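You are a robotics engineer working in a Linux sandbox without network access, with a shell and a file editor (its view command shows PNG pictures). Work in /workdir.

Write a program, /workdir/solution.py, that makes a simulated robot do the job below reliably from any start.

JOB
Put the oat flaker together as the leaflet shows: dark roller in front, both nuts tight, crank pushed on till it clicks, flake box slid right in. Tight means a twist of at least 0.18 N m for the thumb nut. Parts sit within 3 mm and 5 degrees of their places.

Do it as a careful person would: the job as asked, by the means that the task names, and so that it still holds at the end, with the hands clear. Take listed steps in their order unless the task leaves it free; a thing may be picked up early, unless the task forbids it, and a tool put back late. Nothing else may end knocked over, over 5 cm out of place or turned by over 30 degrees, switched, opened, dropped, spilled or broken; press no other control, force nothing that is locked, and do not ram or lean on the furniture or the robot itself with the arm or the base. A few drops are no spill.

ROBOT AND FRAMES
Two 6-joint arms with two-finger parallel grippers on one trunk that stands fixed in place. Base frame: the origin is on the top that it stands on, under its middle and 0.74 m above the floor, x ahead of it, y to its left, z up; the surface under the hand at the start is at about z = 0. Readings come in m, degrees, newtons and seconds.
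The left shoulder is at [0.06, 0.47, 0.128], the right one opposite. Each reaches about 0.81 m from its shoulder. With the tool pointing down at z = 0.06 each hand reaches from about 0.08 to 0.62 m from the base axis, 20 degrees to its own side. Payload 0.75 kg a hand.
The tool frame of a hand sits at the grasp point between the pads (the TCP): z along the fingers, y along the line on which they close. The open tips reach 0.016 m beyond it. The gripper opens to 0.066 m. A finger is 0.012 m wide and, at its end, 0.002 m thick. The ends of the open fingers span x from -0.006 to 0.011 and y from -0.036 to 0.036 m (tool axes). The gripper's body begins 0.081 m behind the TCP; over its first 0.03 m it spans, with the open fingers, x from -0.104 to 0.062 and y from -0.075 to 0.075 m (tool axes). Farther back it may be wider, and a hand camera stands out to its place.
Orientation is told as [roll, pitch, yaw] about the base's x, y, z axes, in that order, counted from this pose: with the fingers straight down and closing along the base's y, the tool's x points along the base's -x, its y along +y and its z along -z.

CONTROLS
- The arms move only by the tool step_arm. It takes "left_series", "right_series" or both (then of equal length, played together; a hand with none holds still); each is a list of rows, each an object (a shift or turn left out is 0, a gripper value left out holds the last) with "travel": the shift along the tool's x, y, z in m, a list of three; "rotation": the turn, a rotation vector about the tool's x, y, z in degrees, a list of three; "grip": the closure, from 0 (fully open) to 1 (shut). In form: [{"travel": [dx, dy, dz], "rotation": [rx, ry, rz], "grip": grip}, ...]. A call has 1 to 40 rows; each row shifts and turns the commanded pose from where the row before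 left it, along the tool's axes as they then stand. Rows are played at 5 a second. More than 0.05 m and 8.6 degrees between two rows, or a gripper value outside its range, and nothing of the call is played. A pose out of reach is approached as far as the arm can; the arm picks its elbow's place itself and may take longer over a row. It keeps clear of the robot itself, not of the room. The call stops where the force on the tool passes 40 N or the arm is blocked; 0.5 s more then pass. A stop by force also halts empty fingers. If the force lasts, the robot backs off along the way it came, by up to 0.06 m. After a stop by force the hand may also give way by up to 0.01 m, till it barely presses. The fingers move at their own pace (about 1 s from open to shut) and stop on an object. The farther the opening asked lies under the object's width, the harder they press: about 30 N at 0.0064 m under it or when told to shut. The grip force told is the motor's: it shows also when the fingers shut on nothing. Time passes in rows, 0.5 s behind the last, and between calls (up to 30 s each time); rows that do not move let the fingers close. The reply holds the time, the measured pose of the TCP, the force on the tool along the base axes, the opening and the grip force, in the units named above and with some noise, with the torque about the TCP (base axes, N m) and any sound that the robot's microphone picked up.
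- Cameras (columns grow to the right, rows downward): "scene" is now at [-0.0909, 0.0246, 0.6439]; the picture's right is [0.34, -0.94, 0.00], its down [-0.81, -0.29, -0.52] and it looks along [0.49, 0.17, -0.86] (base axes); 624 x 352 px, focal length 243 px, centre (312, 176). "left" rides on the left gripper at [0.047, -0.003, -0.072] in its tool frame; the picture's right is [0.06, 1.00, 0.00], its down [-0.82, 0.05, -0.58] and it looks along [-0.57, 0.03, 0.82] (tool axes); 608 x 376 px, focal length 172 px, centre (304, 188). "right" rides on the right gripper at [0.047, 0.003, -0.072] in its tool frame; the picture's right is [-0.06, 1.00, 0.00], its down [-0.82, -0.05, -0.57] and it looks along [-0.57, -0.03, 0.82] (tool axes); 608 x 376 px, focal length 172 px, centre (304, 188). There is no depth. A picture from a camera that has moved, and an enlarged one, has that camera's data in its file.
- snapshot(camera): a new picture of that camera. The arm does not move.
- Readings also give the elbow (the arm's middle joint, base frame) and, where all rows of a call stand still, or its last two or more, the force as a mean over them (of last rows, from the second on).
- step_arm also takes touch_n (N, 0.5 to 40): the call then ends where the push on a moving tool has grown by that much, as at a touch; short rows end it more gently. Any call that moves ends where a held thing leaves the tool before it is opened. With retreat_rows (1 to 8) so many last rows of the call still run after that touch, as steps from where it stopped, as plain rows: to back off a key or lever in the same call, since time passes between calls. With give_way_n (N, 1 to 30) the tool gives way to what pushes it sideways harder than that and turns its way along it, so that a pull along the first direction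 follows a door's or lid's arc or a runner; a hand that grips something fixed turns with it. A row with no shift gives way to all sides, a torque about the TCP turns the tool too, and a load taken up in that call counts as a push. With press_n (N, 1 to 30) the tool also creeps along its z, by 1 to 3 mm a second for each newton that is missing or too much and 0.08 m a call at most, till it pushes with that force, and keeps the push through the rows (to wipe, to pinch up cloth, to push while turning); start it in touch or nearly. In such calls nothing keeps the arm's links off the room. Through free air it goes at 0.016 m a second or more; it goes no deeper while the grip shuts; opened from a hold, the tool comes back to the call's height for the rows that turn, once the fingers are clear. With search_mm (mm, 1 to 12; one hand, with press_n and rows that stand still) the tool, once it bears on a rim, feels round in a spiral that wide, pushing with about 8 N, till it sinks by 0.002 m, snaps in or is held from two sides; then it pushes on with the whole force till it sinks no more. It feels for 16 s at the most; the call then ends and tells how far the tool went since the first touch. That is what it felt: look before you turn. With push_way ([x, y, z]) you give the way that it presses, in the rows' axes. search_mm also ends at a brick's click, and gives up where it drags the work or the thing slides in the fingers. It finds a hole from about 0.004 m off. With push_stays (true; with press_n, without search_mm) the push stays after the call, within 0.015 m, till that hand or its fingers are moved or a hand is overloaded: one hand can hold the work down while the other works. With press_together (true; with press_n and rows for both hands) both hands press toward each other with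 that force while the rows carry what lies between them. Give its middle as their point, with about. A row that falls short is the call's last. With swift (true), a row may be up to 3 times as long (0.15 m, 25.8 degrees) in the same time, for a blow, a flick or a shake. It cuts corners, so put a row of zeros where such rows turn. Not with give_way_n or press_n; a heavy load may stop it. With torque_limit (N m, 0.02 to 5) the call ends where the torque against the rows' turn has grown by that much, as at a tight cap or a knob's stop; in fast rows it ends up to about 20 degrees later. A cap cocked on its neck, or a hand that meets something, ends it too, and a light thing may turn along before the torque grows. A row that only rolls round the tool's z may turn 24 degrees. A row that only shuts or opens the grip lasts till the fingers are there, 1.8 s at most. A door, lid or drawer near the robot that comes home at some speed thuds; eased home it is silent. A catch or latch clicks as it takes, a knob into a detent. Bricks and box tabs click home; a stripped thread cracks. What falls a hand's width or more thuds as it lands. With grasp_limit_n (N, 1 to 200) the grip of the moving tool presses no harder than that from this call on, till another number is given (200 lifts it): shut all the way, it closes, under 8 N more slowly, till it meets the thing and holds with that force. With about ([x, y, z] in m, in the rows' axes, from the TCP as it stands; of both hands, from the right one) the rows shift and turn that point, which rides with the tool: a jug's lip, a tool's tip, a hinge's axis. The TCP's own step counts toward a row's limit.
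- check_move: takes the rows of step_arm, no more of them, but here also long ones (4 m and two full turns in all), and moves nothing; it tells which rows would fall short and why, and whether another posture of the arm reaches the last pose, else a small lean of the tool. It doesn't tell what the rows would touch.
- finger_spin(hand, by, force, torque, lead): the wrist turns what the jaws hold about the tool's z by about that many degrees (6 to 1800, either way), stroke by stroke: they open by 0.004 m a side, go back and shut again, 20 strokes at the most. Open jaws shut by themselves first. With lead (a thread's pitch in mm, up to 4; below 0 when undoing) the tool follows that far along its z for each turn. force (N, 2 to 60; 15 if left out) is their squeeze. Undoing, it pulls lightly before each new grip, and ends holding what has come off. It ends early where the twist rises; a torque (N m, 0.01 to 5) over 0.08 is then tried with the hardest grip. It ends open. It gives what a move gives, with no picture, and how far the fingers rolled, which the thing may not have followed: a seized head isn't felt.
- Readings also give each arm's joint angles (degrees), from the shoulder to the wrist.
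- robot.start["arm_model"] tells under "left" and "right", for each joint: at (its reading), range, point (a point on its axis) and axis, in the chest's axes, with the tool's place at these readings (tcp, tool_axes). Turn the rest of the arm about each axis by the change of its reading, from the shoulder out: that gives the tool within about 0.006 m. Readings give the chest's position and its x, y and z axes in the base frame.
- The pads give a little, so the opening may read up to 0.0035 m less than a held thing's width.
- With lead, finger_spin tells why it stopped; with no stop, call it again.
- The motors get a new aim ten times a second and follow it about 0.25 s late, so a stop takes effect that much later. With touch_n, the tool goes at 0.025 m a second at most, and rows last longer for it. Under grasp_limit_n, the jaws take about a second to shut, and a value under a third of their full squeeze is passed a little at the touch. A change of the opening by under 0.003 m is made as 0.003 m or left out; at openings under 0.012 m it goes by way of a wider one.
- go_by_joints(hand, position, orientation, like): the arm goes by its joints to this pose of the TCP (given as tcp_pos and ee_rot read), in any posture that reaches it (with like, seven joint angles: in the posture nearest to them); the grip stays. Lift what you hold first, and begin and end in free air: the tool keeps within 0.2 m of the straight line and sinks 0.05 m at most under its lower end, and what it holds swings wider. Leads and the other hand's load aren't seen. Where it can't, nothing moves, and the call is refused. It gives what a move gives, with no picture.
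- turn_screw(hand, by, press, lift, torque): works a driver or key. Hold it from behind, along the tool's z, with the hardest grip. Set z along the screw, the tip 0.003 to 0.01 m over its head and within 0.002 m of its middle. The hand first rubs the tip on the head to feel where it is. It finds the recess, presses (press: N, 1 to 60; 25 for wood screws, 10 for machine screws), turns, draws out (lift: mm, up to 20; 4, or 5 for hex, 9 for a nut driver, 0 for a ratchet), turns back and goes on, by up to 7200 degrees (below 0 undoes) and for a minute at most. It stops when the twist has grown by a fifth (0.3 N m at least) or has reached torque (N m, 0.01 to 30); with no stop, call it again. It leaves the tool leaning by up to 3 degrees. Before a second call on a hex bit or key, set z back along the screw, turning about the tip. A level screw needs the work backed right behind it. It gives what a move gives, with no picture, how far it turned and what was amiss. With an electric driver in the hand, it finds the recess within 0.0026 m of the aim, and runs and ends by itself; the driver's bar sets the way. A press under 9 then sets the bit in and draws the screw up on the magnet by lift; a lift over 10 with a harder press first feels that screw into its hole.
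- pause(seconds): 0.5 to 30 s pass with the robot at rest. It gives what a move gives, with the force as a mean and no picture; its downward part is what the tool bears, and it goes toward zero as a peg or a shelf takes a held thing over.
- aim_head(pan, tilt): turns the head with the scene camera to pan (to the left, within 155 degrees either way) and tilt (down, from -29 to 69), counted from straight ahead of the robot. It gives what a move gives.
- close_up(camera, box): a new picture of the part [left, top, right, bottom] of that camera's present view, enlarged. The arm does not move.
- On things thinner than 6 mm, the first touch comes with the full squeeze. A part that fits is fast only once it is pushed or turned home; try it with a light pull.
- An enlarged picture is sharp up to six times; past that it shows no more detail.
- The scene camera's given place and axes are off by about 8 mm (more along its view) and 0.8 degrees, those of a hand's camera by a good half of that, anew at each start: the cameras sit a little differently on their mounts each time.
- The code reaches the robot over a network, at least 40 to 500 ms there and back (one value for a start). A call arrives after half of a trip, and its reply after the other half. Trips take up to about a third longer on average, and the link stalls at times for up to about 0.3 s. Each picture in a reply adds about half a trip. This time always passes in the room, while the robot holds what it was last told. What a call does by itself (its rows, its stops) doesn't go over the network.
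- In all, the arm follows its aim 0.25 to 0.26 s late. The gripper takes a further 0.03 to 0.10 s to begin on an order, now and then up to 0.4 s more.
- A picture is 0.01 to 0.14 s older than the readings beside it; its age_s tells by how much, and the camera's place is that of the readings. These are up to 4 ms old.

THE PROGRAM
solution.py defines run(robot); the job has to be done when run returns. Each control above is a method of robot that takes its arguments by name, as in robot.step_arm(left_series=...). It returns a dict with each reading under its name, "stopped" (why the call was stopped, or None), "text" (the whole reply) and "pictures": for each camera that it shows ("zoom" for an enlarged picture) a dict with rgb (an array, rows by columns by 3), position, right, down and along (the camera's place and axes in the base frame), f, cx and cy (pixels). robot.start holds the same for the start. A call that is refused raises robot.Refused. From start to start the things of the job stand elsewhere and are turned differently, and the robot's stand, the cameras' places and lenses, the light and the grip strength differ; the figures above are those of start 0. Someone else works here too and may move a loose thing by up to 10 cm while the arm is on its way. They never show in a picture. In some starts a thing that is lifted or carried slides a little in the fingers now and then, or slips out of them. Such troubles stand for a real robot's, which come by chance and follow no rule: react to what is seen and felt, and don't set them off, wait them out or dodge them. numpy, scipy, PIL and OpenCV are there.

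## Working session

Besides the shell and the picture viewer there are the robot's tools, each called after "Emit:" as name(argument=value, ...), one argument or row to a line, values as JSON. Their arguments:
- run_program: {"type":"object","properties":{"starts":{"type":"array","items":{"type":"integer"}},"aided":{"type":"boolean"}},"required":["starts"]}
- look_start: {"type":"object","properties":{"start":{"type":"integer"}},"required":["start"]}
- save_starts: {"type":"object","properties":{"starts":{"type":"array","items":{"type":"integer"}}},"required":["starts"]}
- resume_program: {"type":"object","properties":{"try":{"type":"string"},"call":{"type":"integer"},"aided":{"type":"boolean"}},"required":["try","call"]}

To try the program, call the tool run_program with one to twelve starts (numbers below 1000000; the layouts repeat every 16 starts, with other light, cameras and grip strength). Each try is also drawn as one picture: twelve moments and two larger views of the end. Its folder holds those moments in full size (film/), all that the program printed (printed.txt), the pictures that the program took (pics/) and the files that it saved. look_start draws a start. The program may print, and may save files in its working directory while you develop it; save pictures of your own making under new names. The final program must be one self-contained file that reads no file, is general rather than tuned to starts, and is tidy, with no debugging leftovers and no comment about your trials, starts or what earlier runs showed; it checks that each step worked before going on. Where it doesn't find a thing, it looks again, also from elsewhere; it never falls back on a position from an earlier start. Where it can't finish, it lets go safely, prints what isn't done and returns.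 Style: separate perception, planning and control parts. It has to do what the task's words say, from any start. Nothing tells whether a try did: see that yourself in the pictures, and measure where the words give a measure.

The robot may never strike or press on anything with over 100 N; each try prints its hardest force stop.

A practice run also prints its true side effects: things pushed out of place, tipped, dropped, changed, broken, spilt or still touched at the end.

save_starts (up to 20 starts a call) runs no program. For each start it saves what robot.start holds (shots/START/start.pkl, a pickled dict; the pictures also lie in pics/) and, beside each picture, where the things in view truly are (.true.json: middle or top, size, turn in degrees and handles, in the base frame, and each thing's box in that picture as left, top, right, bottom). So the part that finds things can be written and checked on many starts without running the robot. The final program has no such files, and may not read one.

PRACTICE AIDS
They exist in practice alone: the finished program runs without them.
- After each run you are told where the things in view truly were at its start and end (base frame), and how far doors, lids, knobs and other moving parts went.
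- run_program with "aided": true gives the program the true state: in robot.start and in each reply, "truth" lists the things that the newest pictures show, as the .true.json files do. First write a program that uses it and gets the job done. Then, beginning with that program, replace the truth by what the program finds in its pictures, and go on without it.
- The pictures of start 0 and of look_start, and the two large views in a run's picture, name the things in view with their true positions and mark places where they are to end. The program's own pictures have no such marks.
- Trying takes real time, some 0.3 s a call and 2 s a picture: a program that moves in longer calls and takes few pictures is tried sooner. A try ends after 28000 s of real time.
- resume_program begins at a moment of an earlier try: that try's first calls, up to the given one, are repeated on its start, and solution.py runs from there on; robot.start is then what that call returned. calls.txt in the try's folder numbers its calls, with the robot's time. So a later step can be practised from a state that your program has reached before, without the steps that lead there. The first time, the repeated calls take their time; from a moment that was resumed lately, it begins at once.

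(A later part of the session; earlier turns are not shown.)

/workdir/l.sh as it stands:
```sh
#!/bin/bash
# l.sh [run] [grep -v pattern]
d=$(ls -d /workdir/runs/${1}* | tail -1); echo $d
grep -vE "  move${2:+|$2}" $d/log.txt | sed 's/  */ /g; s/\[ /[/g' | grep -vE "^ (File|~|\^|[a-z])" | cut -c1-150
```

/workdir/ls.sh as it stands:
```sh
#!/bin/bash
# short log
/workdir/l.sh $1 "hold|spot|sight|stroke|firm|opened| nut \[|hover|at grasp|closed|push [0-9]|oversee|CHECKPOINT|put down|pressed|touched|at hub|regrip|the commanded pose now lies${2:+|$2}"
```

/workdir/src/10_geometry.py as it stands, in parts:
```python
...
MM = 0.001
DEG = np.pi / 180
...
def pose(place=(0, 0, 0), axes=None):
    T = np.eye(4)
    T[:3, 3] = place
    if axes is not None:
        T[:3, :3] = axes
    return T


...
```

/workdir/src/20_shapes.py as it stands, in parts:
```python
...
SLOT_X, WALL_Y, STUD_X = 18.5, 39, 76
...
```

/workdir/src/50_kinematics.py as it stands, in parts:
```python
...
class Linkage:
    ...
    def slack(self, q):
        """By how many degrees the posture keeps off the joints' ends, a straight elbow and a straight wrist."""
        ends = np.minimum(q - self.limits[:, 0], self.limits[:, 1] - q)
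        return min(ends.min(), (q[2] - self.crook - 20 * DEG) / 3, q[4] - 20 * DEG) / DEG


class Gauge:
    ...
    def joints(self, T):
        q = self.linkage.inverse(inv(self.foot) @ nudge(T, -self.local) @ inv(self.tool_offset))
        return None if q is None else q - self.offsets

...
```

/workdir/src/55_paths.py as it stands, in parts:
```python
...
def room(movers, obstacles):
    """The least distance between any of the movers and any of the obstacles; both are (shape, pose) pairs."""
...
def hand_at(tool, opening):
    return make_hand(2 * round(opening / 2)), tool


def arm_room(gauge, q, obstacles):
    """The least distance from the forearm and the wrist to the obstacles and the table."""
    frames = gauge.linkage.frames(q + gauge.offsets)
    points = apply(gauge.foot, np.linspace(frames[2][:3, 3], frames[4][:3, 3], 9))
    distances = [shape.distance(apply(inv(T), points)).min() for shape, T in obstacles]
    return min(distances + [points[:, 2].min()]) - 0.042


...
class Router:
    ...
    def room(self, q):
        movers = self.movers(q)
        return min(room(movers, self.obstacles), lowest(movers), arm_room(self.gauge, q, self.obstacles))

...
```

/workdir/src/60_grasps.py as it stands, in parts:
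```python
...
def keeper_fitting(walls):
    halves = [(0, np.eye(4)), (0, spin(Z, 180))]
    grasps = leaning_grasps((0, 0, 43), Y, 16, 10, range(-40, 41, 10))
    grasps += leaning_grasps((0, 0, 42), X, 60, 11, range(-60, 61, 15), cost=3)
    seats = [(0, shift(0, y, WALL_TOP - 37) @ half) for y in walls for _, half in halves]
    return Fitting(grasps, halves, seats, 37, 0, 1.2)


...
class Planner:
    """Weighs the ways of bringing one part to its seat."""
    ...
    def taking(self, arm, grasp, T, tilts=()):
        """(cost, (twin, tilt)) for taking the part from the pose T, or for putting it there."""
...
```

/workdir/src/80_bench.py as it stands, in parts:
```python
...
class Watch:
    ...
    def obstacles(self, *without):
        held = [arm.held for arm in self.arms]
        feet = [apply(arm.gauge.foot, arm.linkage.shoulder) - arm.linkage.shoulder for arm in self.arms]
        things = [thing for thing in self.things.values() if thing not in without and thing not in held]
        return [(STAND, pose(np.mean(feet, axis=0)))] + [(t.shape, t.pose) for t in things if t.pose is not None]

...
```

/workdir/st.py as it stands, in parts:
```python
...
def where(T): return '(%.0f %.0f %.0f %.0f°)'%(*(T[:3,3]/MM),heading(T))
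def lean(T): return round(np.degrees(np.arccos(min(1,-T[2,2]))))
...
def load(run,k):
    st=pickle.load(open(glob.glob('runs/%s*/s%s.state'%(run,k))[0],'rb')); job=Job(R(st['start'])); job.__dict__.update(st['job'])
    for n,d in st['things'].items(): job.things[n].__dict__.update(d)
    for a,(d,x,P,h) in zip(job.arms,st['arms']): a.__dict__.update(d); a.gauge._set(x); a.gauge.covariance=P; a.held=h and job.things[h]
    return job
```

```bash
cd /workdir && for s in 33 35 37 38 39 41; do ./ls.sh 044_start$s " search| down \[|peck 0|examine|regain"; done
```

```text
/workdir/runs/044_start33
6 8 body (376 112 0 0°) 0.96
7 8 leaflet (603 376 2 -6°) 0.97
23 8 PLAN dark roller left 6.4 direct
54 59 PLAN pale roller left 12.9 direct
79 100 PLAN first keeper left 2.6 direct
109 139 PLAN second keeper left 10.1 (155 125 0 0°)
124 164 PLAN second keeper left 3.4 direct
151 200 PLAN hopper right 4.7 (105 -75 0 30°)
173 237 PLAN hopper left 0.7 direct
204 283 PLAN first nut right 6.4 (105 -25 0 -45°)
226 312 PLAN first nut left 2.1 direct
325 536 PLAN second nut left 10.3 direct
366 590 peck 1 [-0.7 -0.9 -3.8 |-0.66 -0.33 0.19] [7.5 -7.4 -1.3 0.05 0.16 -0.03]
469 828 PLAN crank right 3.3 direct
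506 897 !! step_arm heard: snap
510 900 box fitting 30 0
511 900 PLAN flake box left 1.2 direct
536 967 in [-0.1 1.6 2.2 |-0.18 -0.62 0.42] [-2.1 2.4 -1.2 0.09 0.08 -0.04]
550 986 PUSH left 2.4 74 mm
555 996 pushed [1.5 0.2 3.0 | 0.01 -0.39 0.49] [-3.8 2.1 0.4 0.07 0.02 0.11]
556 997 pushed home [1.3 -0.0 3.3 | 0.09 -0.58 0.26] [-8. 0.1 -1.5 -0.03 0.02 0.01]
/workdir/runs/044_start35
6 8 body (281 -54 0 -0°) 0.97
7 8 leaflet (444 95 0 -4°) 1.00
20 8 PLAN dark roller left 10.8 (105 59 18 0°)
41 53 PLAN dark roller right 4.3 direct
73 101 PLAN pale roller left 16.0 direct
99 140 PLAN first keeper left 4.1 direct
120 172 PLAN second keeper left 7.7 (105 -50 0 -90°)
137 208 PLAN second keeper right 4.2 direct
163 250 PLAN hopper right 0.0 direct
191 284 PLAN first nut right 2.1 direct
306 551 PLAN second nut right 3.0 direct
464 869 PLAN crank right 3.8 direct
497 928 !! step_arm heard: snap
501 930 box fitting 22 1
502 930 PLAN flake box left 5.6 direct
516 989 TROUBLE there is no free way for the arm
523 1005 box fitting 22 1
524 1005 PLAN flake box left 10.6 direct
547 1080 in [1.4 0.1 -1.8 |-0.39 0.56 -0.18] [1.5 -3. 0.2 -0.05 0.07 0. ]
562 1115 PUSH right 5.6 19 mm
567 1128 pushed home [-1.6 1.3 -0.0 | 0.31 0.21 -0.06] [-1.9 -4.3 0.7 0.01 0. -0.03]
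569 1130 PUSH right 8.7 28 mm
574 1148 pushed home [-0.4 0.4 0.0 | 0.40 -0.16 -0.27] [-0.4 3.1 -1.7 -0.12 0. -0.05]
576 1149 PUSH right 4.8 17 mm
581 1165 pushed home [-1.8 0.9 1.2 | 0.45 -0.12 -0.23] [-0.9 -3.2 1.3 -0.07 -0.03 -0.1 ]
583 1167 PUSH right 5.2 3 mm
588 1177 pushed [2.2 -0.8 0.3 |-0.41 -0.22 -0.22] [-3.8 -2.8 0.6 -0.05 -0.05 -0.15]
589 1179 pushed home [2.0 -0.9 0.2 |-0.34 -0.20 -0.25] [-10.8 1.2 -0.6 0.01 0.1 -0.11]
/workdir/runs/044_start37
6 7 body (320 96 0 0°) 0.97
7 7 leaflet (553 356 1 1°) 0.96
18 7 PLAN dark roller left 6.4 direct
55 67 PLAN pale roller left 13.2 direct
78 102 PLAN first keeper left 2.6 direct
108 141 PLAN second keeper left 4.1 direct
136 185 PLAN hopper right 6.9 (105 -150 0 120°)
160 228 PLAN hopper left 2.0 direct
194 273 PLAN first nut left 5.9 direct
206 296 TROUBLE the first nut is no longer where it was
208 298 gone flake box
212 307 PLAN first nut left 5.7 direct
255 364 peck 1 [1.5 -1.6 1.5 |-0.68 0.49 0.15] [-1.6 1.2 15.6 0.24 0.08 0.04]
264 374 peck 2 [-0.4 -1.8 1.6 |-0.63 -0.17 -0.23] [-2.1 0.8 15.9 0.26 0.1 0.04]
273 384 peck 3 [1.4 -1.1 1.5 |-1.21 0.40 0.09] [-3.1 0.4 14.7 0.12 0.1 0.02]
285 397 peck 4 [-0.6 -2.3 1.5 |-0.93 -0.53 0.10] [-2.3 1.3 15.4 0.23 0.08 0.04]
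297 411 peck 5 [-0.6 -1.4 1.6 |-0.82 -0.45 -0.37] [-2.8 0.4 15.8 0.23 0.1 0.05]
303 418 peck 6 [1.6 -3.1 1.6 |-0.88 -0.28 -0.17] [-2.4 2.4 15.7 0.26 0.09 0.07]
315 431 peck 7 [-2.0 -3.4 1.7 |-1.06 -0.30 -0.10] [-2.3 -2.4 15.8 0.16 0.1 0.01]
327 445 peck 8 [1.4 -0.6 1.6 |-0.94 -0.03 0.05] [-2.2 -0.7 16.7 0.21 0.12 -0.01]
333 452 peck 9 [-0.1 -4.1 1.5 |-1.19 -0.40 -0.01] [-2.7 -0.6 16.2 0.22 0.09 0.04]
333 452 TROUBLE the first nut does not go in
343 464 gone flake box
344 464 PLAN first nut left 6.0 direct
463 734 PLAN second nut right 6.7 (105 -50 0 15°)
488 767 PLAN second nut left 2.6 direct
530 829 peck 1 [0.3 0.5 -4.0 |-0.44 -0.03 0.02] [3.7 -5. 1.7 0.11 0.1 0.02]
604 1017 PLAN crank left 8.9 (138 -49 10 150°)
621 1049 PLAN crank right 3.4 direct
656 1121 !! step_arm heard: snap
660 1124 box fitting 30 0
661 1124 PLAN flake box left 1.4 direct
686 1187 in [-1.0 1.8 -1.3 | 0.40 0.10 -0.86] [-1.6 2.3 -1.4 0.06 -0.02 -0.02]
700 1207 PUSH left 2.4 72 mm
705 1218 pushed [2.5 2.0 1.7 | 0.07 -0.50 0.79] [-4.1 4.2 0.1 -0.05 0.06 0. ]
706 1220 pushed home [2.3 1.8 1.9 |-0.00 -0.70 0.53] [-10.9 -1.3 -0.6 -0.03 0.06 0.22]
/workdir/runs/044_start38
6 8 body (376 53 0 -0°) 0.93
7 8 leaflet (523 420 1 2°) 0.99
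20 8 PLAN dark roller left 9.6 direct
49 55 PLAN pale roller left 14.6 direct
76 93 PLAN first keeper left 2.6 direct
104 135 PLAN second keeper left 9.2 direct
127 167 PLAN hopper right 5.9 (130 -100 0 150°)
149 207 PLAN hopper left 1.4 direct
183 252 PLAN first nut right 6.1 (105 -50 0 0°)
208 283 PLAN first nut left 2.1 direct
249 339 peck 1 [0.1 -0.7 -1.3 |-0.68 -0.06 0.05] [2. -5.4 1.8 0.08 0.03 0.05]
258 348 peck 2 [1.2 -0.5 1.4 |-1.02 -0.27 0.34] [3.2 -4.3 6.6 0.11 0.02 -0.03]
270 360 peck 3 [-0.0 -0.8 -2.2 |-0.29 -0.07 -0.02] [2.2 -5. 2.1 0.1 0.05 0.01]
282 373 peck 4 [0.0 -2.6 1.4 |-0.57 -0.46 -0.02] [3.4 -6.1 5.9 0.1 0. -0.04]
294 385 peck 5 [2.0 0.6 1.5 |-0.64 -0.73 -0.06] [1.8 -4.6 6.8 0.12 0.07 0. ]
300 391 peck 6 [-0.3 -0.8 -4.0 |-0.35 -0.11 0.13] [2.7 -4.8 2.5 0.29 0.09 -0.03]
382 592 PLAN second nut right 20.6 (105 -50 0 0°)
407 621 PLAN second nut left 16.6 direct
625 1132 PLAN crank right 3.3 direct
662 1200 !! step_arm heard: snap
666 1203 box fitting 30 0
667 1203 PLAN flake box left 1.1 direct
692 1273 in [0.7 -0.8 1.6 |-0.38 -0.13 -0.02] [-2. 4. -1.2 0.09 -0.01 0. ]
706 1293 PUSH left 2.8 81 mm
711 1308 pushed [3.2 1.3 3.8 |-0.32 -0.52 0.60] [-5.6 4.7 1.4 0.05 0.02 0.14]
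712 1310 pushed home [2.7 1.0 3.3 |-0.01 -0.44 0.19] [-11.4 2. -0.7 -0.05 0.16 0.04]
714 1311 PUSH left 2.4 2 mm
719 1322 pushed [2.2 1.8 1.5 | 0.31 -0.49 0.00] [-3. -0.9 2.1 0.01 0.04 0.11]
720 1324 pushed home [2.1 1.7 1.6 | 0.24 -0.49 0.04] [-10.7 -1.4 -1. -0.01 0.08 0.13]
/workdir/runs/044_start39
6 8 body (363 51 0 0°) 0.96
7 8 leaflet (582 336 2 2°) 0.97
17 8 PLAN dark roller left 8.1 direct
48 65 PLAN pale roller left 14.6 direct
71 103 PLAN first keeper left 2.6 direct
95 144 PLAN second keeper left 4.7 direct
116 182 PLAN hopper right 5.3 (130 0 0 90°)
138 225 PLAN hopper left 1.3 direct
171 280 PLAN first nut right 6.1 (105 0 0 30°)
193 314 PLAN first nut left 2.1 direct
416 816 TROUBLE the first nut does not run down
500 981 PLAN second nut right 17.0 (105 0 0 30°)
525 1018 PLAN second nut left 13.0 direct
560 1070 peck 1 [-2.0 -0.7 2.0 |-0.90 -0.33 0.01] [4.4 -4.8 5.7 0.05 0.04 -0.03]
566 1077 peck 2 [-0.3 0.0 -3.2 |-0.60 -0.09 0.14] [8. -6.4 2.7 0.18 0.23 -0.04]
646 1305 Traceback (most recent call last):
Refused: row 2 steps farther than a row can; nothing moved

/workdir/runs/044_start41
6 7 body (266 -49 0 1°) 0.94
7 7 leaflet (433 153 1 0°) 1.00
20 7 PLAN dark roller left 10.6 (80 -83 18 180°)
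41 60 PLAN dark roller right 4.5 direct
73 118 PLAN pale roller left 15.8 direct
101 164 PLAN first keeper left 4.0 direct
122 194 PLAN second keeper right 10.3 (405 -375 0 0°)
139 231 PLAN second keeper right 2.6 direct
162 263 PLAN hopper right 0.0 direct
192 306 PLAN first nut right 2.1 direct
230 369 peck 1 [0.9 -0.4 -4.3 | 0.27 0.79 0.29] [-0.7 0.5 11.3 -0.22 0.01 -0.01]
368 649 PLAN second nut right 3.5 direct
388 680 !! step_arm heard: thud / stopped in row 5 (right hand): the held thing left the tool; the commanded pose is now the measured one
388 680 STOP stopped in row 5 (right hand): the held thing left the tool; the commanded pose is now the measured one
388 680 TROUBLE the second nut slipped out of the fingers
393 684 PLAN second nut right 3.5 direct
727 1154 TROUBLE the second nut does not get tight
1038 1592 TROUBLE the second nut does not get tight
1346 2025 TROUBLE the second nut does not get tight
1657 2465 TROUBLE the second nut does not get tight
1657 2465 Traceback (most recent call last):
<run_path>.Trouble: the second nut does not get tight
```

```bash
cd /workdir && cat m.py && python m.py 044_start34 2 0.6 107 109 111 117 && cat src/20_shapes.py | sed -n 100,249p
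```

```text
import sys,cv2,numpy as np,glob
# m.py run cols scale k1 k2 ...   montage of overlay pictures
run=glob.glob('/workdir/runs/%s*'%sys.argv[1])[0]; nc=int(sys.argv[2]); sc=float(sys.argv[3])
ims=[]
for k in sys.argv[4:]:
    crop=None
    if ':' in k: k,c=k.split(':'); crop=list(map(int,c.split(',')))
    f=glob.glob(f'{run}/k{int(k):03d}.jpg')[0] if k.isdigit() else glob.glob(f'{run}/{k}')[0]
    im=cv2.imread(f)
    if crop: im=im[crop[1]:crop[3],crop[0]:crop[2]]
    im=cv2.resize(im,None,fx=sc,fy=sc,interpolation=cv2.INTER_AREA); cv2.putText(im,k[-14:],(4,16),0,0.55,(0,255,255),2); ims.append(im)
h=max(i.shape[0] for i in ims); w=max(i.shape[1] for i in ims); nr=(len(ims)+nc-1)//nc
M=np.zeros((nr*h,nc*w,3),np.uint8)
for k,i in enumerate(ims): M[k//nc*h:k//nc*h+i.shape[0],k%nc*w:k%nc*w+i.shape[1]]=i
cv2.imwrite('/workdir/tmp/m.jpg',M,[1,88]); print(M.shape)
(902, 1460, 3)
        rows = np.array(rows)
        self.skin = thinned(np.vstack([self.corners, rows[:, :3]]), 5 * MM)
        rows = rows[(rows[:, 13] > 0) | self._stands_out(rows[:, :3], rows[:, 3:6], rows[:, 6:9], rows[:, 9:12])]
        self.points, self.tangents, self.first, self.second = np.split(rows[:, :12], 4, axis=1)
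        self.stuff = rows[:, 12].astype(int)
        self.sharp = np.sum(self.first * self.second, axis=1) < np.cos(30 * DEG)

    def _stands_out(self, points, tangents, first, second):
        """Edges that no other piece covers or carries on."""
        covered = np.zeros(len(points), bool)
        for own, other in ((first, second), (second, first)):
            along = unit(np.cross(tangents, own))
            along *= -np.sign(np.sum(along * other, axis=1))[:, None]
            probe = points + 0.3 * MM * along + 0.1 * MM * own
            for piece in self.pieces:
                covered |= piece.holds(probe)
        return ~covered

    def meets(self, eye, rays, margin):
        """Per piece, at what multiple of each ray from eye it begins."""
        return np.array([piece.meets(eye, rays, margin) for piece in self.pieces])

    def hides(self, eye, points, margin):
        return self.meets(eye, points - eye, margin).min(0) < 1

    def distance(self, points):
        """How far the points lie outside the shape, at the least; below 0 inside."""
        return np.min([(points @ piece.normals.T - piece.offsets).max(1) for piece in self.pieces], axis=0)


PLATE_TOP, SLOT_FLOOR, WALL_TOP, BLOCK_TOP, STUD_TOP = 6, 93.2, 140, 152, 168
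SLOT_X, WALL_Y, STUD_X = 18.5, 39, 76
AXLE_Z, SHAFT_END, LID, NUT_SEAT, CRANK_SEAT = SLOT_FLOOR + 4.5, 73, 4, 157.7, 56
MOUTH, CHANNEL = -90, 152
BOX_SEAT = shift(MOUTH + CHANNEL, 0, PLATE_TOP)


def make_body():
    """Origin on the table between the slots; x to the back, the crank's side is -y."""
    pieces = [block((-125, 90), (-70, 70), (0, PLATE_TOP), "wood")]
    for side in ((31, 47), (-47, -31)):
        outlines = [oblong((-90, 90), (PLATE_TOP, SLOT_FLOOR)),
                    [(-13, SLOT_FLOOR), (13, SLOT_FLOOR), (13, WALL_TOP - 6), (10.1, WALL_TOP),
                     (-10.1, WALL_TOP), (-13, WALL_TOP - 6)]]
        for end in (1, -1):
            outlines.append([(24 * end, SLOT_FLOOR), (90 * end, SLOT_FLOOR), (90 * end, WALL_TOP),
                             (26.9 * end, WALL_TOP), (24 * end, WALL_TOP - 6)])
        pieces += [prism(outline, 1, side, "wood") for outline in outlines]
    pieces += [block((-90, -62), (-31, 31), (100, BLOCK_TOP), "wood"),
               block((62, 90), (-31, 31), (PLATE_TOP, BLOCK_TOP), "wood")]
    pieces += [rod(2, (x, 0), 3, (BLOCK_TOP, STUD_TOP), "steel") for x in (-STUD_X, STUD_X)]
    return Shape(pieces, spacing=2.0)


def make_roller(stuff, drives):
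    """Origin in the middle of the drum, the shaft along y; the crank's end is -y."""
    pieces = [rod(1, (0, 0), 18, (-29, 29), stuff), rod(1, (0, 0), 4.5, (-SHAFT_END if drives else -56, 56), "steel")]
    return Shape(pieces + ([rod(1, (0, 0), 8.3, (-55.8, -50), "brass")] if drives else []))


def make_keeper():
    """Origin between the feet, the bar along x."""
    pieces = [block((-30, 30), (-8, 8), (37, 48), "white")]
    for x in (-SLOT_X, SLOT_X):
        leg = [(x - 5, 37), (x - 5, 3.5), (x - 3.8, 0), (x + 3.8, 0), (x + 5, 3.5), (x + 5, 37)]
        pieces.append(prism(leg, 1, (-8, 8), "white"))
    return Shape(pieces)


def make_hopper():
    """Origin under the middle of the lid, the holes along x."""
    mouth = oblong((-36, 36), (-28, 28))
    pieces = [block((-90, 90), (-47, 47), (0, LID), "green"), prism(mouth, 2, (30, 56), "green"),
              prism(oblong((-14, 14), (-14, 14)), 2, (LID, 30), "green", mouth)]
    holes = [edge for x in (-STUD_X, STUD_X) for edge in rim(2, (x, 0), 3.45, LID, 1, "green")]
    return Shape(pieces, holes + opening((-33, 33), (-25, 25), 56, "green"), spacing=1.5)


def make_nut():
    """Origin in the middle of the lower face."""
    chamfer = prism(circle((0, 0), 13), 2, (13.1, 14), "brass", circle((0, 0), 12.1))
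    return Shape([rod(2, (0, 0), 13, (4.9, 13.1), "brass"), chamfer, rod(2, (0, 0), 6.8, (0, 4.9), "brass")],
                 rim(2, (0, 0), 4.1, 14, 1, "brass"))


def make_crank():
    """Origin in the mouth of the socket, which faces +y; the arm runs along x."""
    return Shape([rod(1, (0, 0), 9.8, (-28, 0), "black"), block((0, 68.5), (-27.5, -22.5), (-6.7, 6.7), "black"),
                  rod(1, (62, 0), 10.1, (-77.5, -27.5), "red")])


def make_box():
    """Origin under the middle of the tray's nose; the knob is at -x."""
    return Shape([block((-150, 0), (-29, 29), (0, 43.5), "wood"), block((-178, -150), (-8, 8), (16, 35), "red")],
                 opening((-145.2, -4.8), (-24.2, 24.2), 43.5, "wood"), spacing=1.5)


def make_rest():
    """The board that the rollers lie on; origin under its middle."""
    return Shape([block((-70, 70), (-40, 40), (0, 12), "wood")], spacing=2.0)


def make_leaflet():
    """Origin in the middle of the lower edge; the sheet leans back along x."""
    sheet = prism([(0, 1), (150, 265), (153, 264), (3, 1)], 1, (-210, 210), "white")
    return Shape([sheet, block((3, 193), (-210, 210), (0, 1), "white")], spacing=5.0)


def make_stand(grow=0):
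    """The robot's own camera mast, with its foot grown by so much, and the feet of its arms."""
    pieces = [rod(2, (0, 0), 52 + grow, (0, 25 + grow), "black"), rod(2, (0, 0), 38 + grow, (25, 70 + grow), "black"),
              prism(circle((0, 0), 28), 2, (70, 500), "black", circle((-80, 0), 28))]
    for y in (470, -470):
        pieces += [rod(2, (60, y), 108, (0, 20), "black"), rod(2, (60, y), 70, (20, 160), "black")]
    return Shape(pieces, spacing=30.0)


FINGER_TIP, PAD_X, FULL_OPENING = 15.5, 3.5, 66


def finger(opening, side, back):
    """The tapering part of a finger in the tool's frame, from back to the tip."""
    tip, slope = np.array([-0.8, 9.0, 0.15, 1.75]), np.array([-0.347, 0.211, 0.093, 0.412])
    ends = [oblong(v[:2], side * (opening / 2 + v[2:])) for v in (tip + slope * (FINGER_TIP - back), tip)]
    return prism(ends[0], 2, (back, FINGER_TIP), "black", ends[1])


def make_fingertips(opening):
    """The straight front parts of the fingers; only their outline shows in a picture."""
    shape = Shape([finger(opening, side, -25) for side in (1, -1)])
    shape.sharp[:] = False
    return shape


@functools.lru_cache(maxsize=None)
def make_hand(opening, whole=True):
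    """The fingers in the tool's frame; whole adds the rail, the cameras and the motor."""
    pieces = []
    for side in (1, -1):
        pieces += [finger(opening, side, -48),
                   block((-23, 25), side * (opening / 2 + np.array([6, 31])), (-81, -45), "black")]
    if whole:
        pieces += [block((-24, 24), (-75, 75), (-111, -81), "black"), block((24, 62), (-13, 13), (-100, -64), "black"),
                   block((-113, -56), (-24, 24), (-140, -94), "black"), block((-60, 32), (-35, 35), (-180, -111), "black")]
    return Shape(pieces, spacing=5.0)


BODY, KEEPER, HOPPER, NUT, CRANK, BOX = make_body(), make_keeper(), make_hopper(), make_nut(), make_crank(), make_box()
DARK_ROLLER, PALE_ROLLER = make_roller("black", True), make_roller("white", False)
REST, LEAFLET, STAND, KEEP_OUT = make_rest(), make_leaflet(), make_stand(), make_stand(9)
```

View /workdir/tmp/m.jpg

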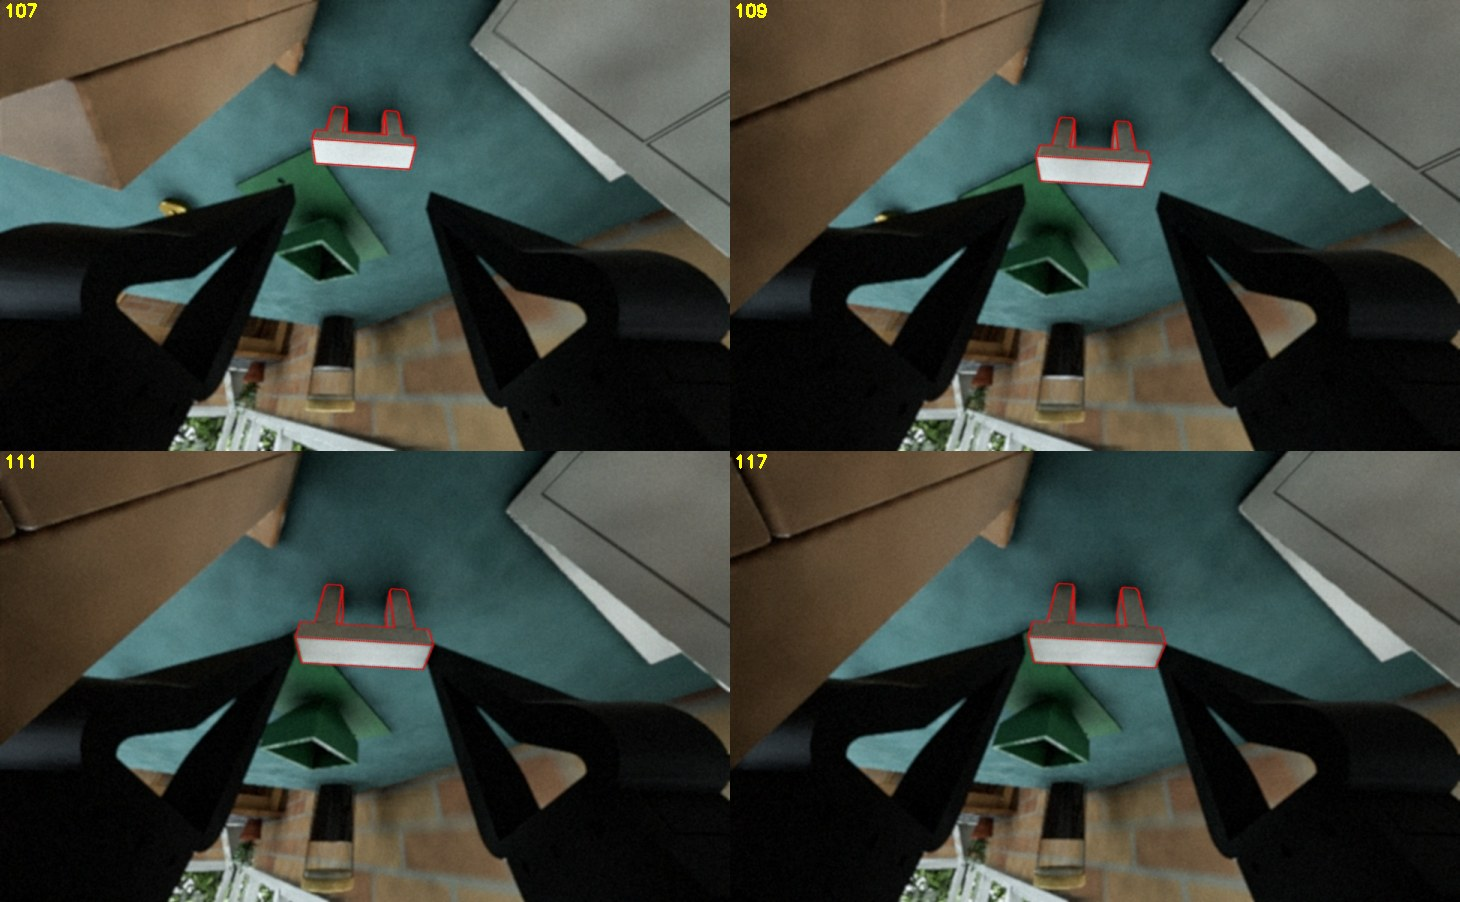

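```bash
cd /workdir && awk '$1>=104 && $1<=121' runs/044_start34/log.txt | sed 's/  */ /g' | cut -c1-190; cat st.py; cat src/50_kinematics.py
```

```text
104 180 sight body [ -0.0 -0.1 -0.1 |-0.04 0.03 -0.05] 0.91 501 
104 180 examine first keeper [ 0.2 -0.2 2.8 | 0.23 -1.01 -0.14] 0.98 168 col 0.67 1.00
104 180 CHECKPOINT s3 call 104
105 180 PLAN second keeper left 19.8 (405 375 0 0°)
106 186 move left dq [ -4.15 28.89 -28.61 1.39 -16.25 -65.59] err [-0.15 0.51 0.07 0.48 -0.3 -0.34] F [-3.7 3.8 -0.8]
107 186 spot second keeper [ -0.4 -0.7 1.0 |-0.12 -0.14 -0.10] 0.77 0.91 410
108 190 move left dq [ 0.11 -0.25 4.08 -0.18 -4.36 -0.18] err [ 0.07 0.08 -0.4 -0.22 0.46 0.21] F [ 1.6 -1.8 2. ]
109 190 spot second keeper [ 0.1 -0.2 0.0 |-0.08 -0.07 0.04] 0.82 0.96 420
110 193 move left dq [-0.13 1.01 4.2 0.45 -5.45 -0.6 ] err [ 0.12 -0.01 -0.78 -0.06 0.57 0.39] F [ 1.7 -0.6 12.1]
111 193 spot second keeper [ -0.2 -0.3 -0.4 |-0.23 -0.07 -0.14] 0.78 0.90 434
111 193 at grasp [ 0.1 1.8 -4.8 |-0.14 0.05 -0.37]
112 196 move left dq [-0.22 -0.13 1.2 0.33 -1.1 -0.74] err [ 0.01 -0.26 -0.5 0.18 0.81 -0.17] F [-2.3 3.3 10.6]
113 196 spot second keeper [ 0.0 -0.4 0.0 |-0.13 0.13 0.18] 0.78 0.91 434
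113 196 at grasp [ 1.0 0.5 -5.3 |-0.12 0.06 0.36]
114 200 move left dq [-0.13 0.29 0.5 0.09 -0.85 0.17] err [-0.21 -0.26 -0.41 0.5 0.15 -0.24] F [ 0.2 0.2 15.1]
115 200 spot second keeper [ 0.1 -0.1 0.2 | 0.04 -0.01 -0.16] 0.83 0.93 434
115 200 at grasp [ -1.3 1.3 -5.4 | 0.65 0.12 -0.27]
116 204 move left dq [ 0.11 0.28 0.42 -0.33 -0.14 -0.12] err [ 0.31 -0.45 -0.12 -0.42 0.09 0.53] F [-1.6 2.1 16.1]
117 204 spot second keeper [ -0.1 0.3 -0.1 | 0.01 0.10 0.09] 0.83 0.92 434
117 204 at grasp [ 1.1 2.5 -5.4 | 0.05 0.67 -0.06]
117 204 TROUBLE the fingers do not get round the second keeper
118 206 move left dq [ 0.05 -1.54 -6.79 -0.2 8.32 0.56] err [-0.09 0.32 1.77 -0.15 -1.05 -0.44] F [-1.4 1.7 -1.8]
119 206 PLAN second keeper left 25.8 (405 375 0 180°)
120 209 move left dq [-0.39 -0.07 -2.2 0.74 1.77 -0.1 ] err [ 0.03 -0.05 0.37 -0.12 -0.37 -0.08] F [ 0.6 -0.3 -2.3]
121 209 spot second keeper [ 0.3 0.2 0.3 |-0.04 -0.14 -0.03] 0.74 0.92 410
# load a saved state offline
from dev import *
import time
def say(*a,**k): print(*a)
def where(T): return '(%.0f %.0f %.0f %.0f°)'%(*(T[:3,3]/MM),heading(T))
def lean(T): return round(np.degrees(np.arccos(min(1,-T[2,2]))))
class R:
    Refused=KeyError
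    def __init__(s,st): s.start=st
def load(run,k):
    st=pickle.load(open(glob.glob('runs/%s*/s%s.state'%(run,k))[0],'rb')); job=Job(R(st['start'])); job.__dict__.update(st['job'])
    for n,d in st['things'].items(): job.things[n].__dict__.update(d)
    for a,(d,x,P,h) in zip(job.arms,st['arms']): a.__dict__.update(d); a.gauge._set(x); a.gauge.covariance=P; a.held=h and job.things[h]
    return job

# ======================================================================================
# Planning: the arm's kinematics
# ======================================================================================

DOWN = np.diag([-1.0, 1.0, -1.0])


def tool_pose(reading, side):
    axes = Rotation.from_euler("xyz", reading[side + "_ee_rot"], degrees=True).as_matrix() @ DOWN
    return pose(reading[side + "_tcp_pos"], axes)


def pointing_down(place, yaw):
    return pose(place, turn(Z * yaw * DEG) @ DOWN)


class Linkage:
    """Waist, shoulder, elbow and a three-axis wrist, as the robot's arm model describes them."""

    def __init__(self, start, side):
        model = start["arm_model"][side]
        points = np.array(model["point"])
        self.shoulder = points[1] + np.round(start["chest position"], 3)
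        self.sense = np.sign(model["axis"][0][2])
        self.upper, self.fore = norm(points[3] - points[1]), norm(points[5] - points[3])
        self.hand = norm(np.array(model["tcp"]) - points[5])
        out = turn(Z * self.sense * model["at"][0] * DEG) @ X
        self.crook = np.arctan2((points[3] - points[1]) @ out, points[3, 2] - points[1, 2]) - model["at"][1] * DEG
        self.limits = np.delete(model["range"], 2, axis=0) * DEG

    def frames(self, q):
        """The frames after each joint, then the tool's."""
        axes = (Z * self.sense, Y, Y, Z * self.sense, Y, Z * self.sense)
        upper = self.upper * np.array([np.sin(self.crook), 0, np.cos(self.crook)])
        links = (self.shoulder, 0 * Z, upper, self.fore * Z, 0 * Z, 0 * Z)
        frames, T = [], np.eye(4)
        for link, rotation in zip(links, turn(np.array(axes) * np.asarray(q)[:, None])):
            T = T @ pose(link, rotation)
            frames.append(T)
        return frames + [T @ pose(self.hand * Z)]

    def forward(self, q):
        return self.frames(q)[-1]

    def jacobian(self, q):
        frames = self.frames(q)
        axes = [T[:3, :3] @ axis for T, axis in zip(frames, (Z * self.sense, Y, Y, Z * self.sense, Y, Z * self.sense))]
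        return np.array([np.r_[np.cross(a, frames[-1][:3, 3] - T[:3, 3]), a] for a, T in zip(axes, frames)]).T

    def inverse(self, T):
        """Joint angles with the elbow up, or None out of reach."""
        wrist = T[:3, 3] - self.hand * T[:3, 2] - self.shoulder
        bend = (wrist @ wrist - self.upper ** 2 - self.fore ** 2) / (2 * self.upper * self.fore)
        if abs(bend) > 1:
            return None
        bend, waist = np.arccos(bend), np.arctan2(wrist[1], wrist[0])
        lean = np.arctan2(np.hypot(*wrist[:2]), wrist[2]) - np.arctan2(
            self.fore * np.sin(bend), self.upper + self.fore * np.cos(bend))
        rest = (turn(Z * waist) @ turn(Y * (lean + bend))).T @ T[:3, :3]
        roll, spin_ = np.arctan2(rest[1, 2], rest[0, 2]), np.arctan2(rest[2, 1], -rest[2, 0])
        return np.array([waist * self.sense, lean - self.crook, bend + self.crook, roll * self.sense,
                         np.arccos(np.clip(rest[2, 2], -1, 1)), spin_ * self.sense])

    def slack(self, q):
        """By how many degrees the posture keeps off the joints' ends, a straight elbow and a straight wrist."""
        ends = np.minimum(q - self.limits[:, 0], self.limits[:, 1] - q)
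        return min(ends.min(), (q[2] - self.crook - 20 * DEG) / 3, q[4] - 20 * DEG) / DEG


class Gauge:
    """Where a hand truly is at given joint angles, as learnt from its camera by a Kalman filter.

    The state holds offsets of the joints, of the tool and of the arm's foot, and a remainder that only holds near
    the present posture."""

    LOCAL = spread(1.0, 0.25)

    def __init__(self, linkage):
        self.linkage = linkage
        sizes = np.r_[np.full(6, 2 * DEG), spread(1, 0.4), np.array([10, 10, 4]) * MM, DEG, self.LOCAL]
        self.covariance = np.diag(sizes ** 2)
        self._set(np.zeros(len(sizes)))

    def _set(self, state):
        self.state = state
        self.offsets, tool, foot, self.local = np.split(state, [6, 12, 16])
        self.tool_offset, self.foot = nudge(np.eye(4), tool), pose(foot[:3], turn(Z * foot[3]))

    def tool(self, q):
        return nudge(self.foot @ self.linkage.forward(q + self.offsets) @ self.tool_offset, self.local)

    def joints(self, T):
        q = self.linkage.inverse(inv(self.foot) @ nudge(T, -self.local) @ inv(self.tool_offset))
        return None if q is None else q - self.offsets

    def _rate(self, q):
        T = self.tool(q)
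        foot = carry(np.zeros(3), T[:3, 3])[:, [0, 1, 2, 5]]
        return np.c_[self.linkage.jacobian(q + self.offsets), turned(T), foot, np.eye(6)]

    def doubt(self, q, point):
        """The covariance of the hand's pose, as a twist about the point."""
        rate = carry(self.tool(q)[:3, 3], point) @ self._rate(q)
        return rate @ self.covariance @ rate.T

    def learn(self, q, point, twist, covariance):
        """Take in that the hand was seen to be off by the twist about the point."""
        rate = carry(self.tool(q)[:3, 3], point) @ self._rate(q)
        noise = covariance + np.diag(spread(0.15, 0.04) ** 2)
        gain = self.covariance @ rate.T @ np.linalg.inv(rate @ self.covariance @ rate.T + noise)
        self.covariance = (np.eye(len(gain)) - gain @ rate) @ self.covariance
        self._set(self.state + gain @ twist)

    def forget(self, travel):
        """The remainder fades as the joints move by travel."""
        kept = 0.985 * np.exp(-norm(travel) / (60 * DEG))
        scale = np.r_[np.ones(16), np.full(6, kept)]
        self.covariance = self.covariance * np.outer(scale, scale)
        self.covariance[16:, 16:] += np.diag(self.LOCAL ** 2) * (1 - kept ** 2)
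        self._set(self.state * scale)
```

```bash
cd /workdir && ls runs/044_start34/ | grep -v "^k" ; ls runs/044_start34/film; sed -n 108,113p runs/044_start34/calls.txt | cut -c1-400
```

```text
calls.txt
film
film.png
log.txt
pics
printed.txt
s0.state
s1.state
s2.state
s3.state
solution.py
00_0s.png
01_16s.png
02_31s.png
03_54s.png
04_80s.png
05_95s.png
06_124s.png
07_144s.png
08_181s.png
09_219s.png
10_251s.png
11_294s.png
108 189.5 s step_arm
109 189.9 s snapshot
110 192.8 s step_arm
111 193.1 s snapshot
112 196.4 s step_arm
113 196.9 s snapshot
```

```bash
cd /workdir && python m.py 044_start34 2 1.0 film/10_251s.png film/11_294s.png film/09_219s.png; cat > q5.py <<'E'
from st import *
job=load('044_start34',3)
th=job.things['second keeper']
fit=keeper_fitting([-WALL_Y])
P=Planner(job.arms,th,fit,job.body.pose,job.obstacles(th))
print(where(th.pose),where(job.body.pose))
for arm in job.arms:
  for g in fit.grasps:
    c,t=P.taking(arm,g,th.pose)
    if c<np.inf:
        tool=th.pose@t[0]@g.tool; q=arm.gauge.joints(tool)
        print(arm.side,g.width,'lean',lean(tool),'%.1f %.1f'%(g.cost,c),'slack %.1f'%arm.linkage.slack(q),'arm %.0f'%(arm_room(arm.gauge,q,P.obstacles)/MM),{n:round(room([hand_at(tool,g.wide)],[(t_.shape,t_.pose)])/MM) for n,t_ in job.things.items() if t_.pose is not None and t_ is not th and room([hand_at(tool,g.wide)],[(t_.shape,t_.pose)])<0.03}, np.round(q/DEG))
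E
python q5.py
```

```text
(800, 1280, 3)
(459 34 -0 29°) (316 104 0 0°)
left 60 lean 15 4.0 12.2 slack 8.4 arm 36 {'body': -1, 'leaflet': 25} [ 48.  44.  57.   1.  64. -16.]
left 60 lean 15 4.0 12.2 slack 8.4 arm 36 {'body': -1, 'leaflet': 25} [ 48.  44.  57.   1.  64. -16.]
```

View /workdir/tmp/m.jpg

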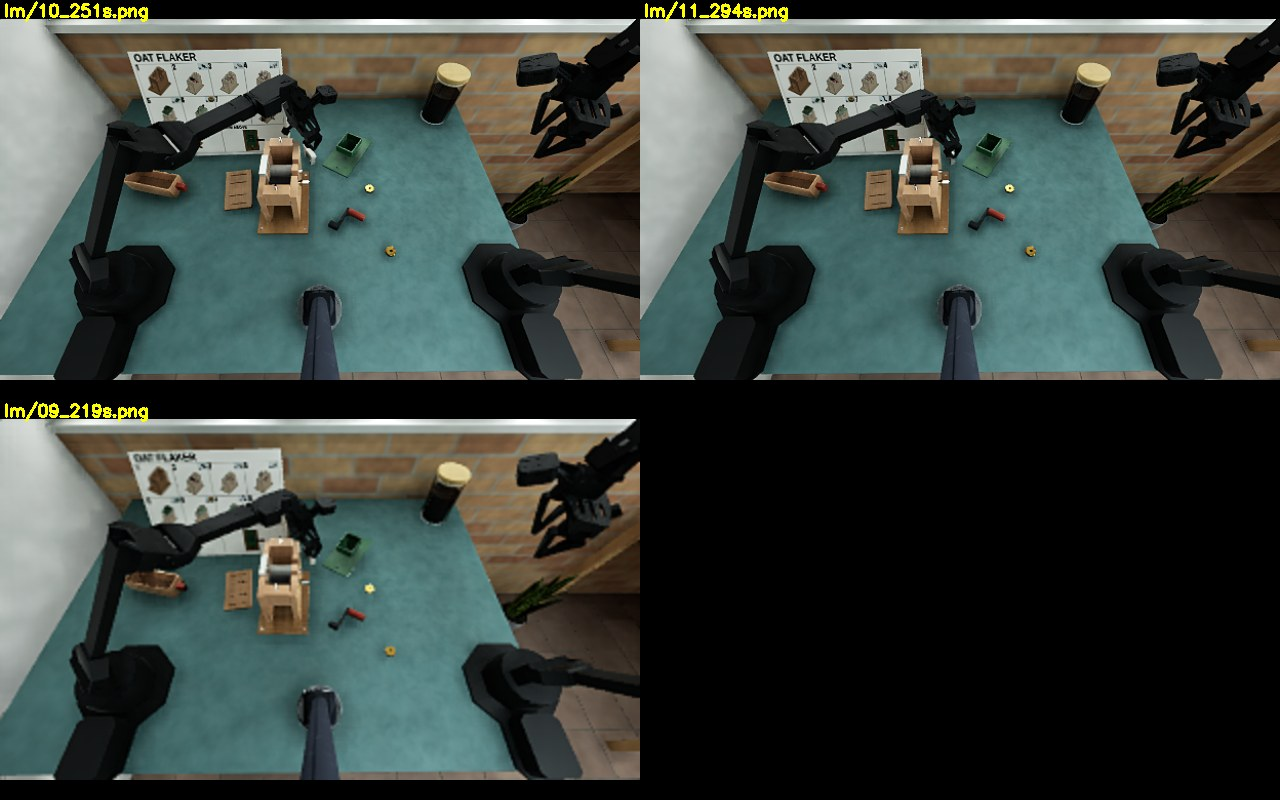

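```bash
cd /workdir && ./l.sh 044_start41 "sight|hold|spot" | awk '$1>=380 && $1<=600' | cut -c1-110 | awk '!/stroke/ || NR%3==0' | head -150
```

```text
380 670 at grasp [0.8 -0.6 -0.1 | 0.32 -0.28 -1.71]
383 674 at grasp [-0.3 0.5 0.5 | 0.09 0.25 -0.46]
384 676 closed 24.4 of 24.5
388 680 !! step_arm heard: thud / stopped in row 5 (right hand): the held thing left the tool; the commanded p
388 680 STOP stopped in row 5 (right hand): the held thing left the tool; the commanded pose is now the measur
388 680 TROUBLE the second nut slipped out of the fingers
393 684 search second nut [0. 0.74] (212 -299 0 -1°)
393 684 PLAN second nut right 3.5 direct
402 696 at grasp [0.0 -0.6 -0.8 | 0.10 0.24 -0.66]
403 698 closed 24.1 of 24.5
413 714 hover [0.9 0.1 -7.4 |-0.63 0.27 -0.01]
416 718 hover [0.4 0.2 -1.7 |-0.21 0.12 -0.08]
419 721 peck 0 [0.8 0.4 -5.3 | 0.19 0.04 0.15] [4.8 5.9 2. -0.09 0.03 0. ]
421 724 CHECKPOINT s21 call 421
424 725 nut [0.5 0.0 -9.9 |-0.22 0.48 -0.05] 0.75 140 h -3.88
424 725 regain [-1.7 -0.1 -10.5 |-0.43 0.32 -0.00]
429 735 firm -0.00 w 24.8 part -0.86 peak 0.00
430 737 firm 0.03 w 24.8 part -0.70 peak 0.00
431 738 firm 0.02 w 24.8 part -0.54 peak 0.00
432 739 firm 0.03 w 24.8 part -0.40 peak 0.00
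433 740 firm -0.00 w 24.8 part -0.25 peak 0.00
434 742 firm 0.02 w 24.8 part -0.09 peak 0.00
435 743 firm 0.02 w 24.8 part 0.05 peak 0.00
436 744 firm 0.01 w 24.8 part 0.20 peak 0.00
437 746 firm 0.07 w 24.8 part 0.36 peak 0.00
438 747 firm 0.00 w 24.8 part 0.52 peak 0.00
439 748 firm 0.03 w 24.8 part 0.66 peak 0.00
440 749 firm -0.03 w 24.8 part 0.81 peak 0.00
441 751 firm 0.02 w 24.8 part 0.97 peak 0.00
442 752 opened -0.01
444 756 firm -0.02 w 24.8 part -0.86 peak 0.00
445 758 firm 0.00 w 24.8 part -0.70 peak 0.00
446 759 firm 0.03 w 24.8 part -0.56 peak 0.00
447 760 firm 0.04 w 24.8 part -0.42 peak 0.00
448 762 firm 0.04 w 24.8 part -0.27 peak 0.00
449 763 firm 0.01 w 24.8 part -0.11 peak 0.00
450 764 firm 0.00 w 24.8 part 0.05 peak 0.00
451 765 firm 0.02 w 24.8 part 0.21 peak 0.00
452 767 firm 0.05 w 24.8 part 0.35 peak 0.00
453 768 firm 0.00 w 24.8 part 0.51 peak 0.00
454 769 firm 0.04 w 24.8 part 0.66 peak 0.00
455 770 firm 0.02 w 24.8 part 0.81 peak 0.00
456 772 firm 0.05 w 24.8 part 0.97 peak 0.00
457 773 opened 0.05
459 778 firm -0.00 w 24.1 part -0.86 peak 0.00
460 779 firm -0.03 w 24.1 part -0.70 peak 0.00
461 780 firm 0.04 w 24.1 part -0.57 peak 0.00
462 782 firm 0.03 w 24.1 part -0.42 peak 0.00
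463 783 firm 0.00 w 24.1 part -0.27 peak 0.00
464 784 firm 0.01 w 24.1 part -0.11 peak 0.00
465 785 firm 0.00 w 24.1 part 0.06 peak 0.00
466 787 firm 0.03 w 24.1 part 0.20 peak 0.00
467 788 firm 0.02 w 24.1 part 0.35 peak 0.00
468 789 firm 0.04 w 24.1 part 0.50 peak 0.00
469 790 firm 0.04 w 24.1 part 0.66 peak 0.00
470 792 firm 0.05 w 24.1 part 0.81 peak 0.00
471 793 firm 0.04 w 24.1 part 0.97 peak 0.00
472 794 opened 0.03
474 799 firm 0.00 w 24.1 part -0.85 peak 0.00
475 800 firm -0.01 w 24.1 part -0.72 peak 0.00
476 801 firm 0.04 w 24.1 part -0.55 peak 0.00
477 803 firm 0.00 w 24.1 part -0.40 peak 0.00
478 804 firm 0.01 w 24.1 part -0.25 peak 0.00
479 805 firm -0.02 w 24.1 part -0.10 peak 0.00
480 806 firm 0.00 w 24.1 part 0.05 peak 0.00
481 808 firm 0.01 w 24.1 part 0.20 peak 0.00
482 809 firm -0.02 w 24.1 part 0.36 peak 0.00
483 810 firm 0.03 w 24.1 part 0.50 peak 0.00
484 812 firm 0.03 w 24.1 part 0.66 peak 0.00
485 813 firm 0.04 w 24.1 part 0.81 peak 0.00
486 814 firm -0.01 w 24.1 part 0.96 peak 0.00
487 816 opened -0.00
489 820 firm 0.00 w 24.8 part -0.86 peak 0.00
490 821 firm 0.01 w 24.8 part -0.70 peak 0.00
491 822 firm 0.02 w 24.8 part -0.55 peak 0.00
492 824 firm 0.01 w 24.8 part -0.41 peak 0.00
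493 825 firm 0.03 w 24.8 part -0.25 peak 0.00
494 826 firm -0.01 w 24.8 part -0.09 peak 0.00
495 828 firm 0.03 w 24.8 part 0.06 peak 0.00
496 829 firm 0.01 w 24.8 part 0.21 peak 0.00
497 830 firm -0.00 w 24.8 part 0.36 peak 0.00
498 831 firm 0.02 w 24.8 part 0.51 peak 0.00
499 833 firm 0.04 w 24.8 part 0.66 peak 0.00
500 834 firm -0.02 w 24.8 part 0.81 peak 0.00
501 835 firm 0.04 w 24.8 part 0.96 peak 0.00
502 837 opened 0.01
504 841 firm 0.02 w 24.8 part -0.85 peak 0.00
505 842 firm 0.04 w 24.8 part -0.70 peak 0.01
506 844 firm 0.00 w 24.8 part -0.56 peak 0.01
507 845 firm -0.01 w 24.8 part -0.40 peak 0.01
508 846 firm 0.02 w 24.8 part -0.24 peak 0.01
509 848 firm -0.00 w 24.8 part -0.10 peak 0.01
510 849 firm 0.04 w 24.8 part 0.06 peak 0.01
511 850 firm -0.03 w 24.8 part 0.21 peak 0.01
512 851 firm 0.03 w 24.8 part 0.36 peak 0.01
513 852 firm 0.03 w 24.8 part 0.51 peak 0.01
514 854 firm 0.00 w 24.8 part 0.67 peak 0.01
515 855 firm 0.01 w 24.8 part 0.82 peak 0.01
516 856 firm 0.00 w 24.8 part 0.97 peak 0.01
517 858 opened 0.01
519 862 firm 0.04 w 24.4 part -0.86 peak 0.01
520 864 firm 0.00 w 24.4 part -0.70 peak 0.01
521 865 firm 0.05 w 24.4 part -0.55 peak 0.01
522 866 firm 0.04 w 24.4 part -0.39 peak 0.01
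523 867 firm 0.02 w 24.4 part -0.25 peak 0.01
524 869 firm -0.02 w 24.4 part -0.10 peak 0.01
525 870 firm -0.02 w 24.4 part 0.05 peak 0.01
526 871 firm 0.01 w 24.4 part 0.21 peak 0.01
527 872 firm 0.02 w 24.4 part 0.36 peak 0.01
528 874 firm 0.04 w 24.4 part 0.51 peak 0.01
529 875 firm 0.04 w 24.4 part 0.66 peak 0.01
530 876 firm -0.01 w 24.4 part 0.82 peak 0.01
531 878 firm 0.02 w 24.4 part 0.96 peak 0.01
532 879 opened -0.01
534 883 firm 0.01 w 24.1 part -0.87 peak 0.00
535 885 firm 0.04 w 24.1 part -0.72 peak 0.01
536 886 firm 0.02 w 24.1 part -0.55 peak 0.01
537 887 firm -0.00 w 24.1 part -0.41 peak 0.01
538 888 firm 0.00 w 24.1 part -0.24 peak 0.01
539 890 firm 0.05 w 24.1 part -0.10 peak 0.01
540 891 firm -0.01 w 24.1 part 0.05 peak 0.01
541 892 firm 0.02 w 24.1 part 0.21 peak 0.01
542 894 firm -0.03 w 24.1 part 0.35 peak 0.01
543 895 firm -0.00 w 24.1 part 0.50 peak 0.01
544 896 firm 0.04 w 24.1 part 0.66 peak 0.01
545 897 firm -0.00 w 24.1 part 0.81 peak 0.01
546 899 firm 0.02 w 24.1 part 0.96 peak 0.01
547 900 opened -0.03
549 904 firm 0.01 w 24.4 part -0.86 peak 0.00
550 906 firm -0.01 w 24.4 part -0.70 peak 0.00
551 907 firm 0.02 w 24.4 part -0.56 peak 0.00
552 908 firm -0.02 w 24.4 part -0.39 peak 0.00
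553 910 firm -0.04 w 24.4 part -0.25 peak 0.00
554 911 firm -0.02 w 24.4 part -0.10 peak 0.00
555 912 firm 0.02 w 24.4 part 0.06 peak 0.00
556 914 firm -0.02 w 24.4 part 0.20 peak 0.00
557 915 firm -0.00 w 24.4 part 0.35 peak 0.00
558 916 firm 0.01 w 24.4 part 0.50 peak 0.00
559 917 firm -0.00 w 24.4 part 0.66 peak 0.00
560 919 firm 0.04 w 24.4 part 0.81 peak 0.00
561 920 firm 0.04 w 24.4 part 0.97 peak 0.00
562 921 opened 0.01
564 926 firm 0.02 w 24.8 part -0.86 peak 0.00
565 927 firm -0.01 w 24.8 part -0.69 peak 0.00
566 928 firm 0.03 w 24.8 part -0.56 peak 0.00
567 930 firm 0.01 w 24.8 part -0.41 peak 0.00
568 931 firm 0.01 w 24.8 part -0.25 peak 0.00
569 932 firm 0.04 w 24.8 part -0.10 peak 0.00
570 933 firm -0.01 w 24.8 part 0.06 peak 0.00
571 935 firm -0.02 w 24.8 part 0.20 peak 0.00
```

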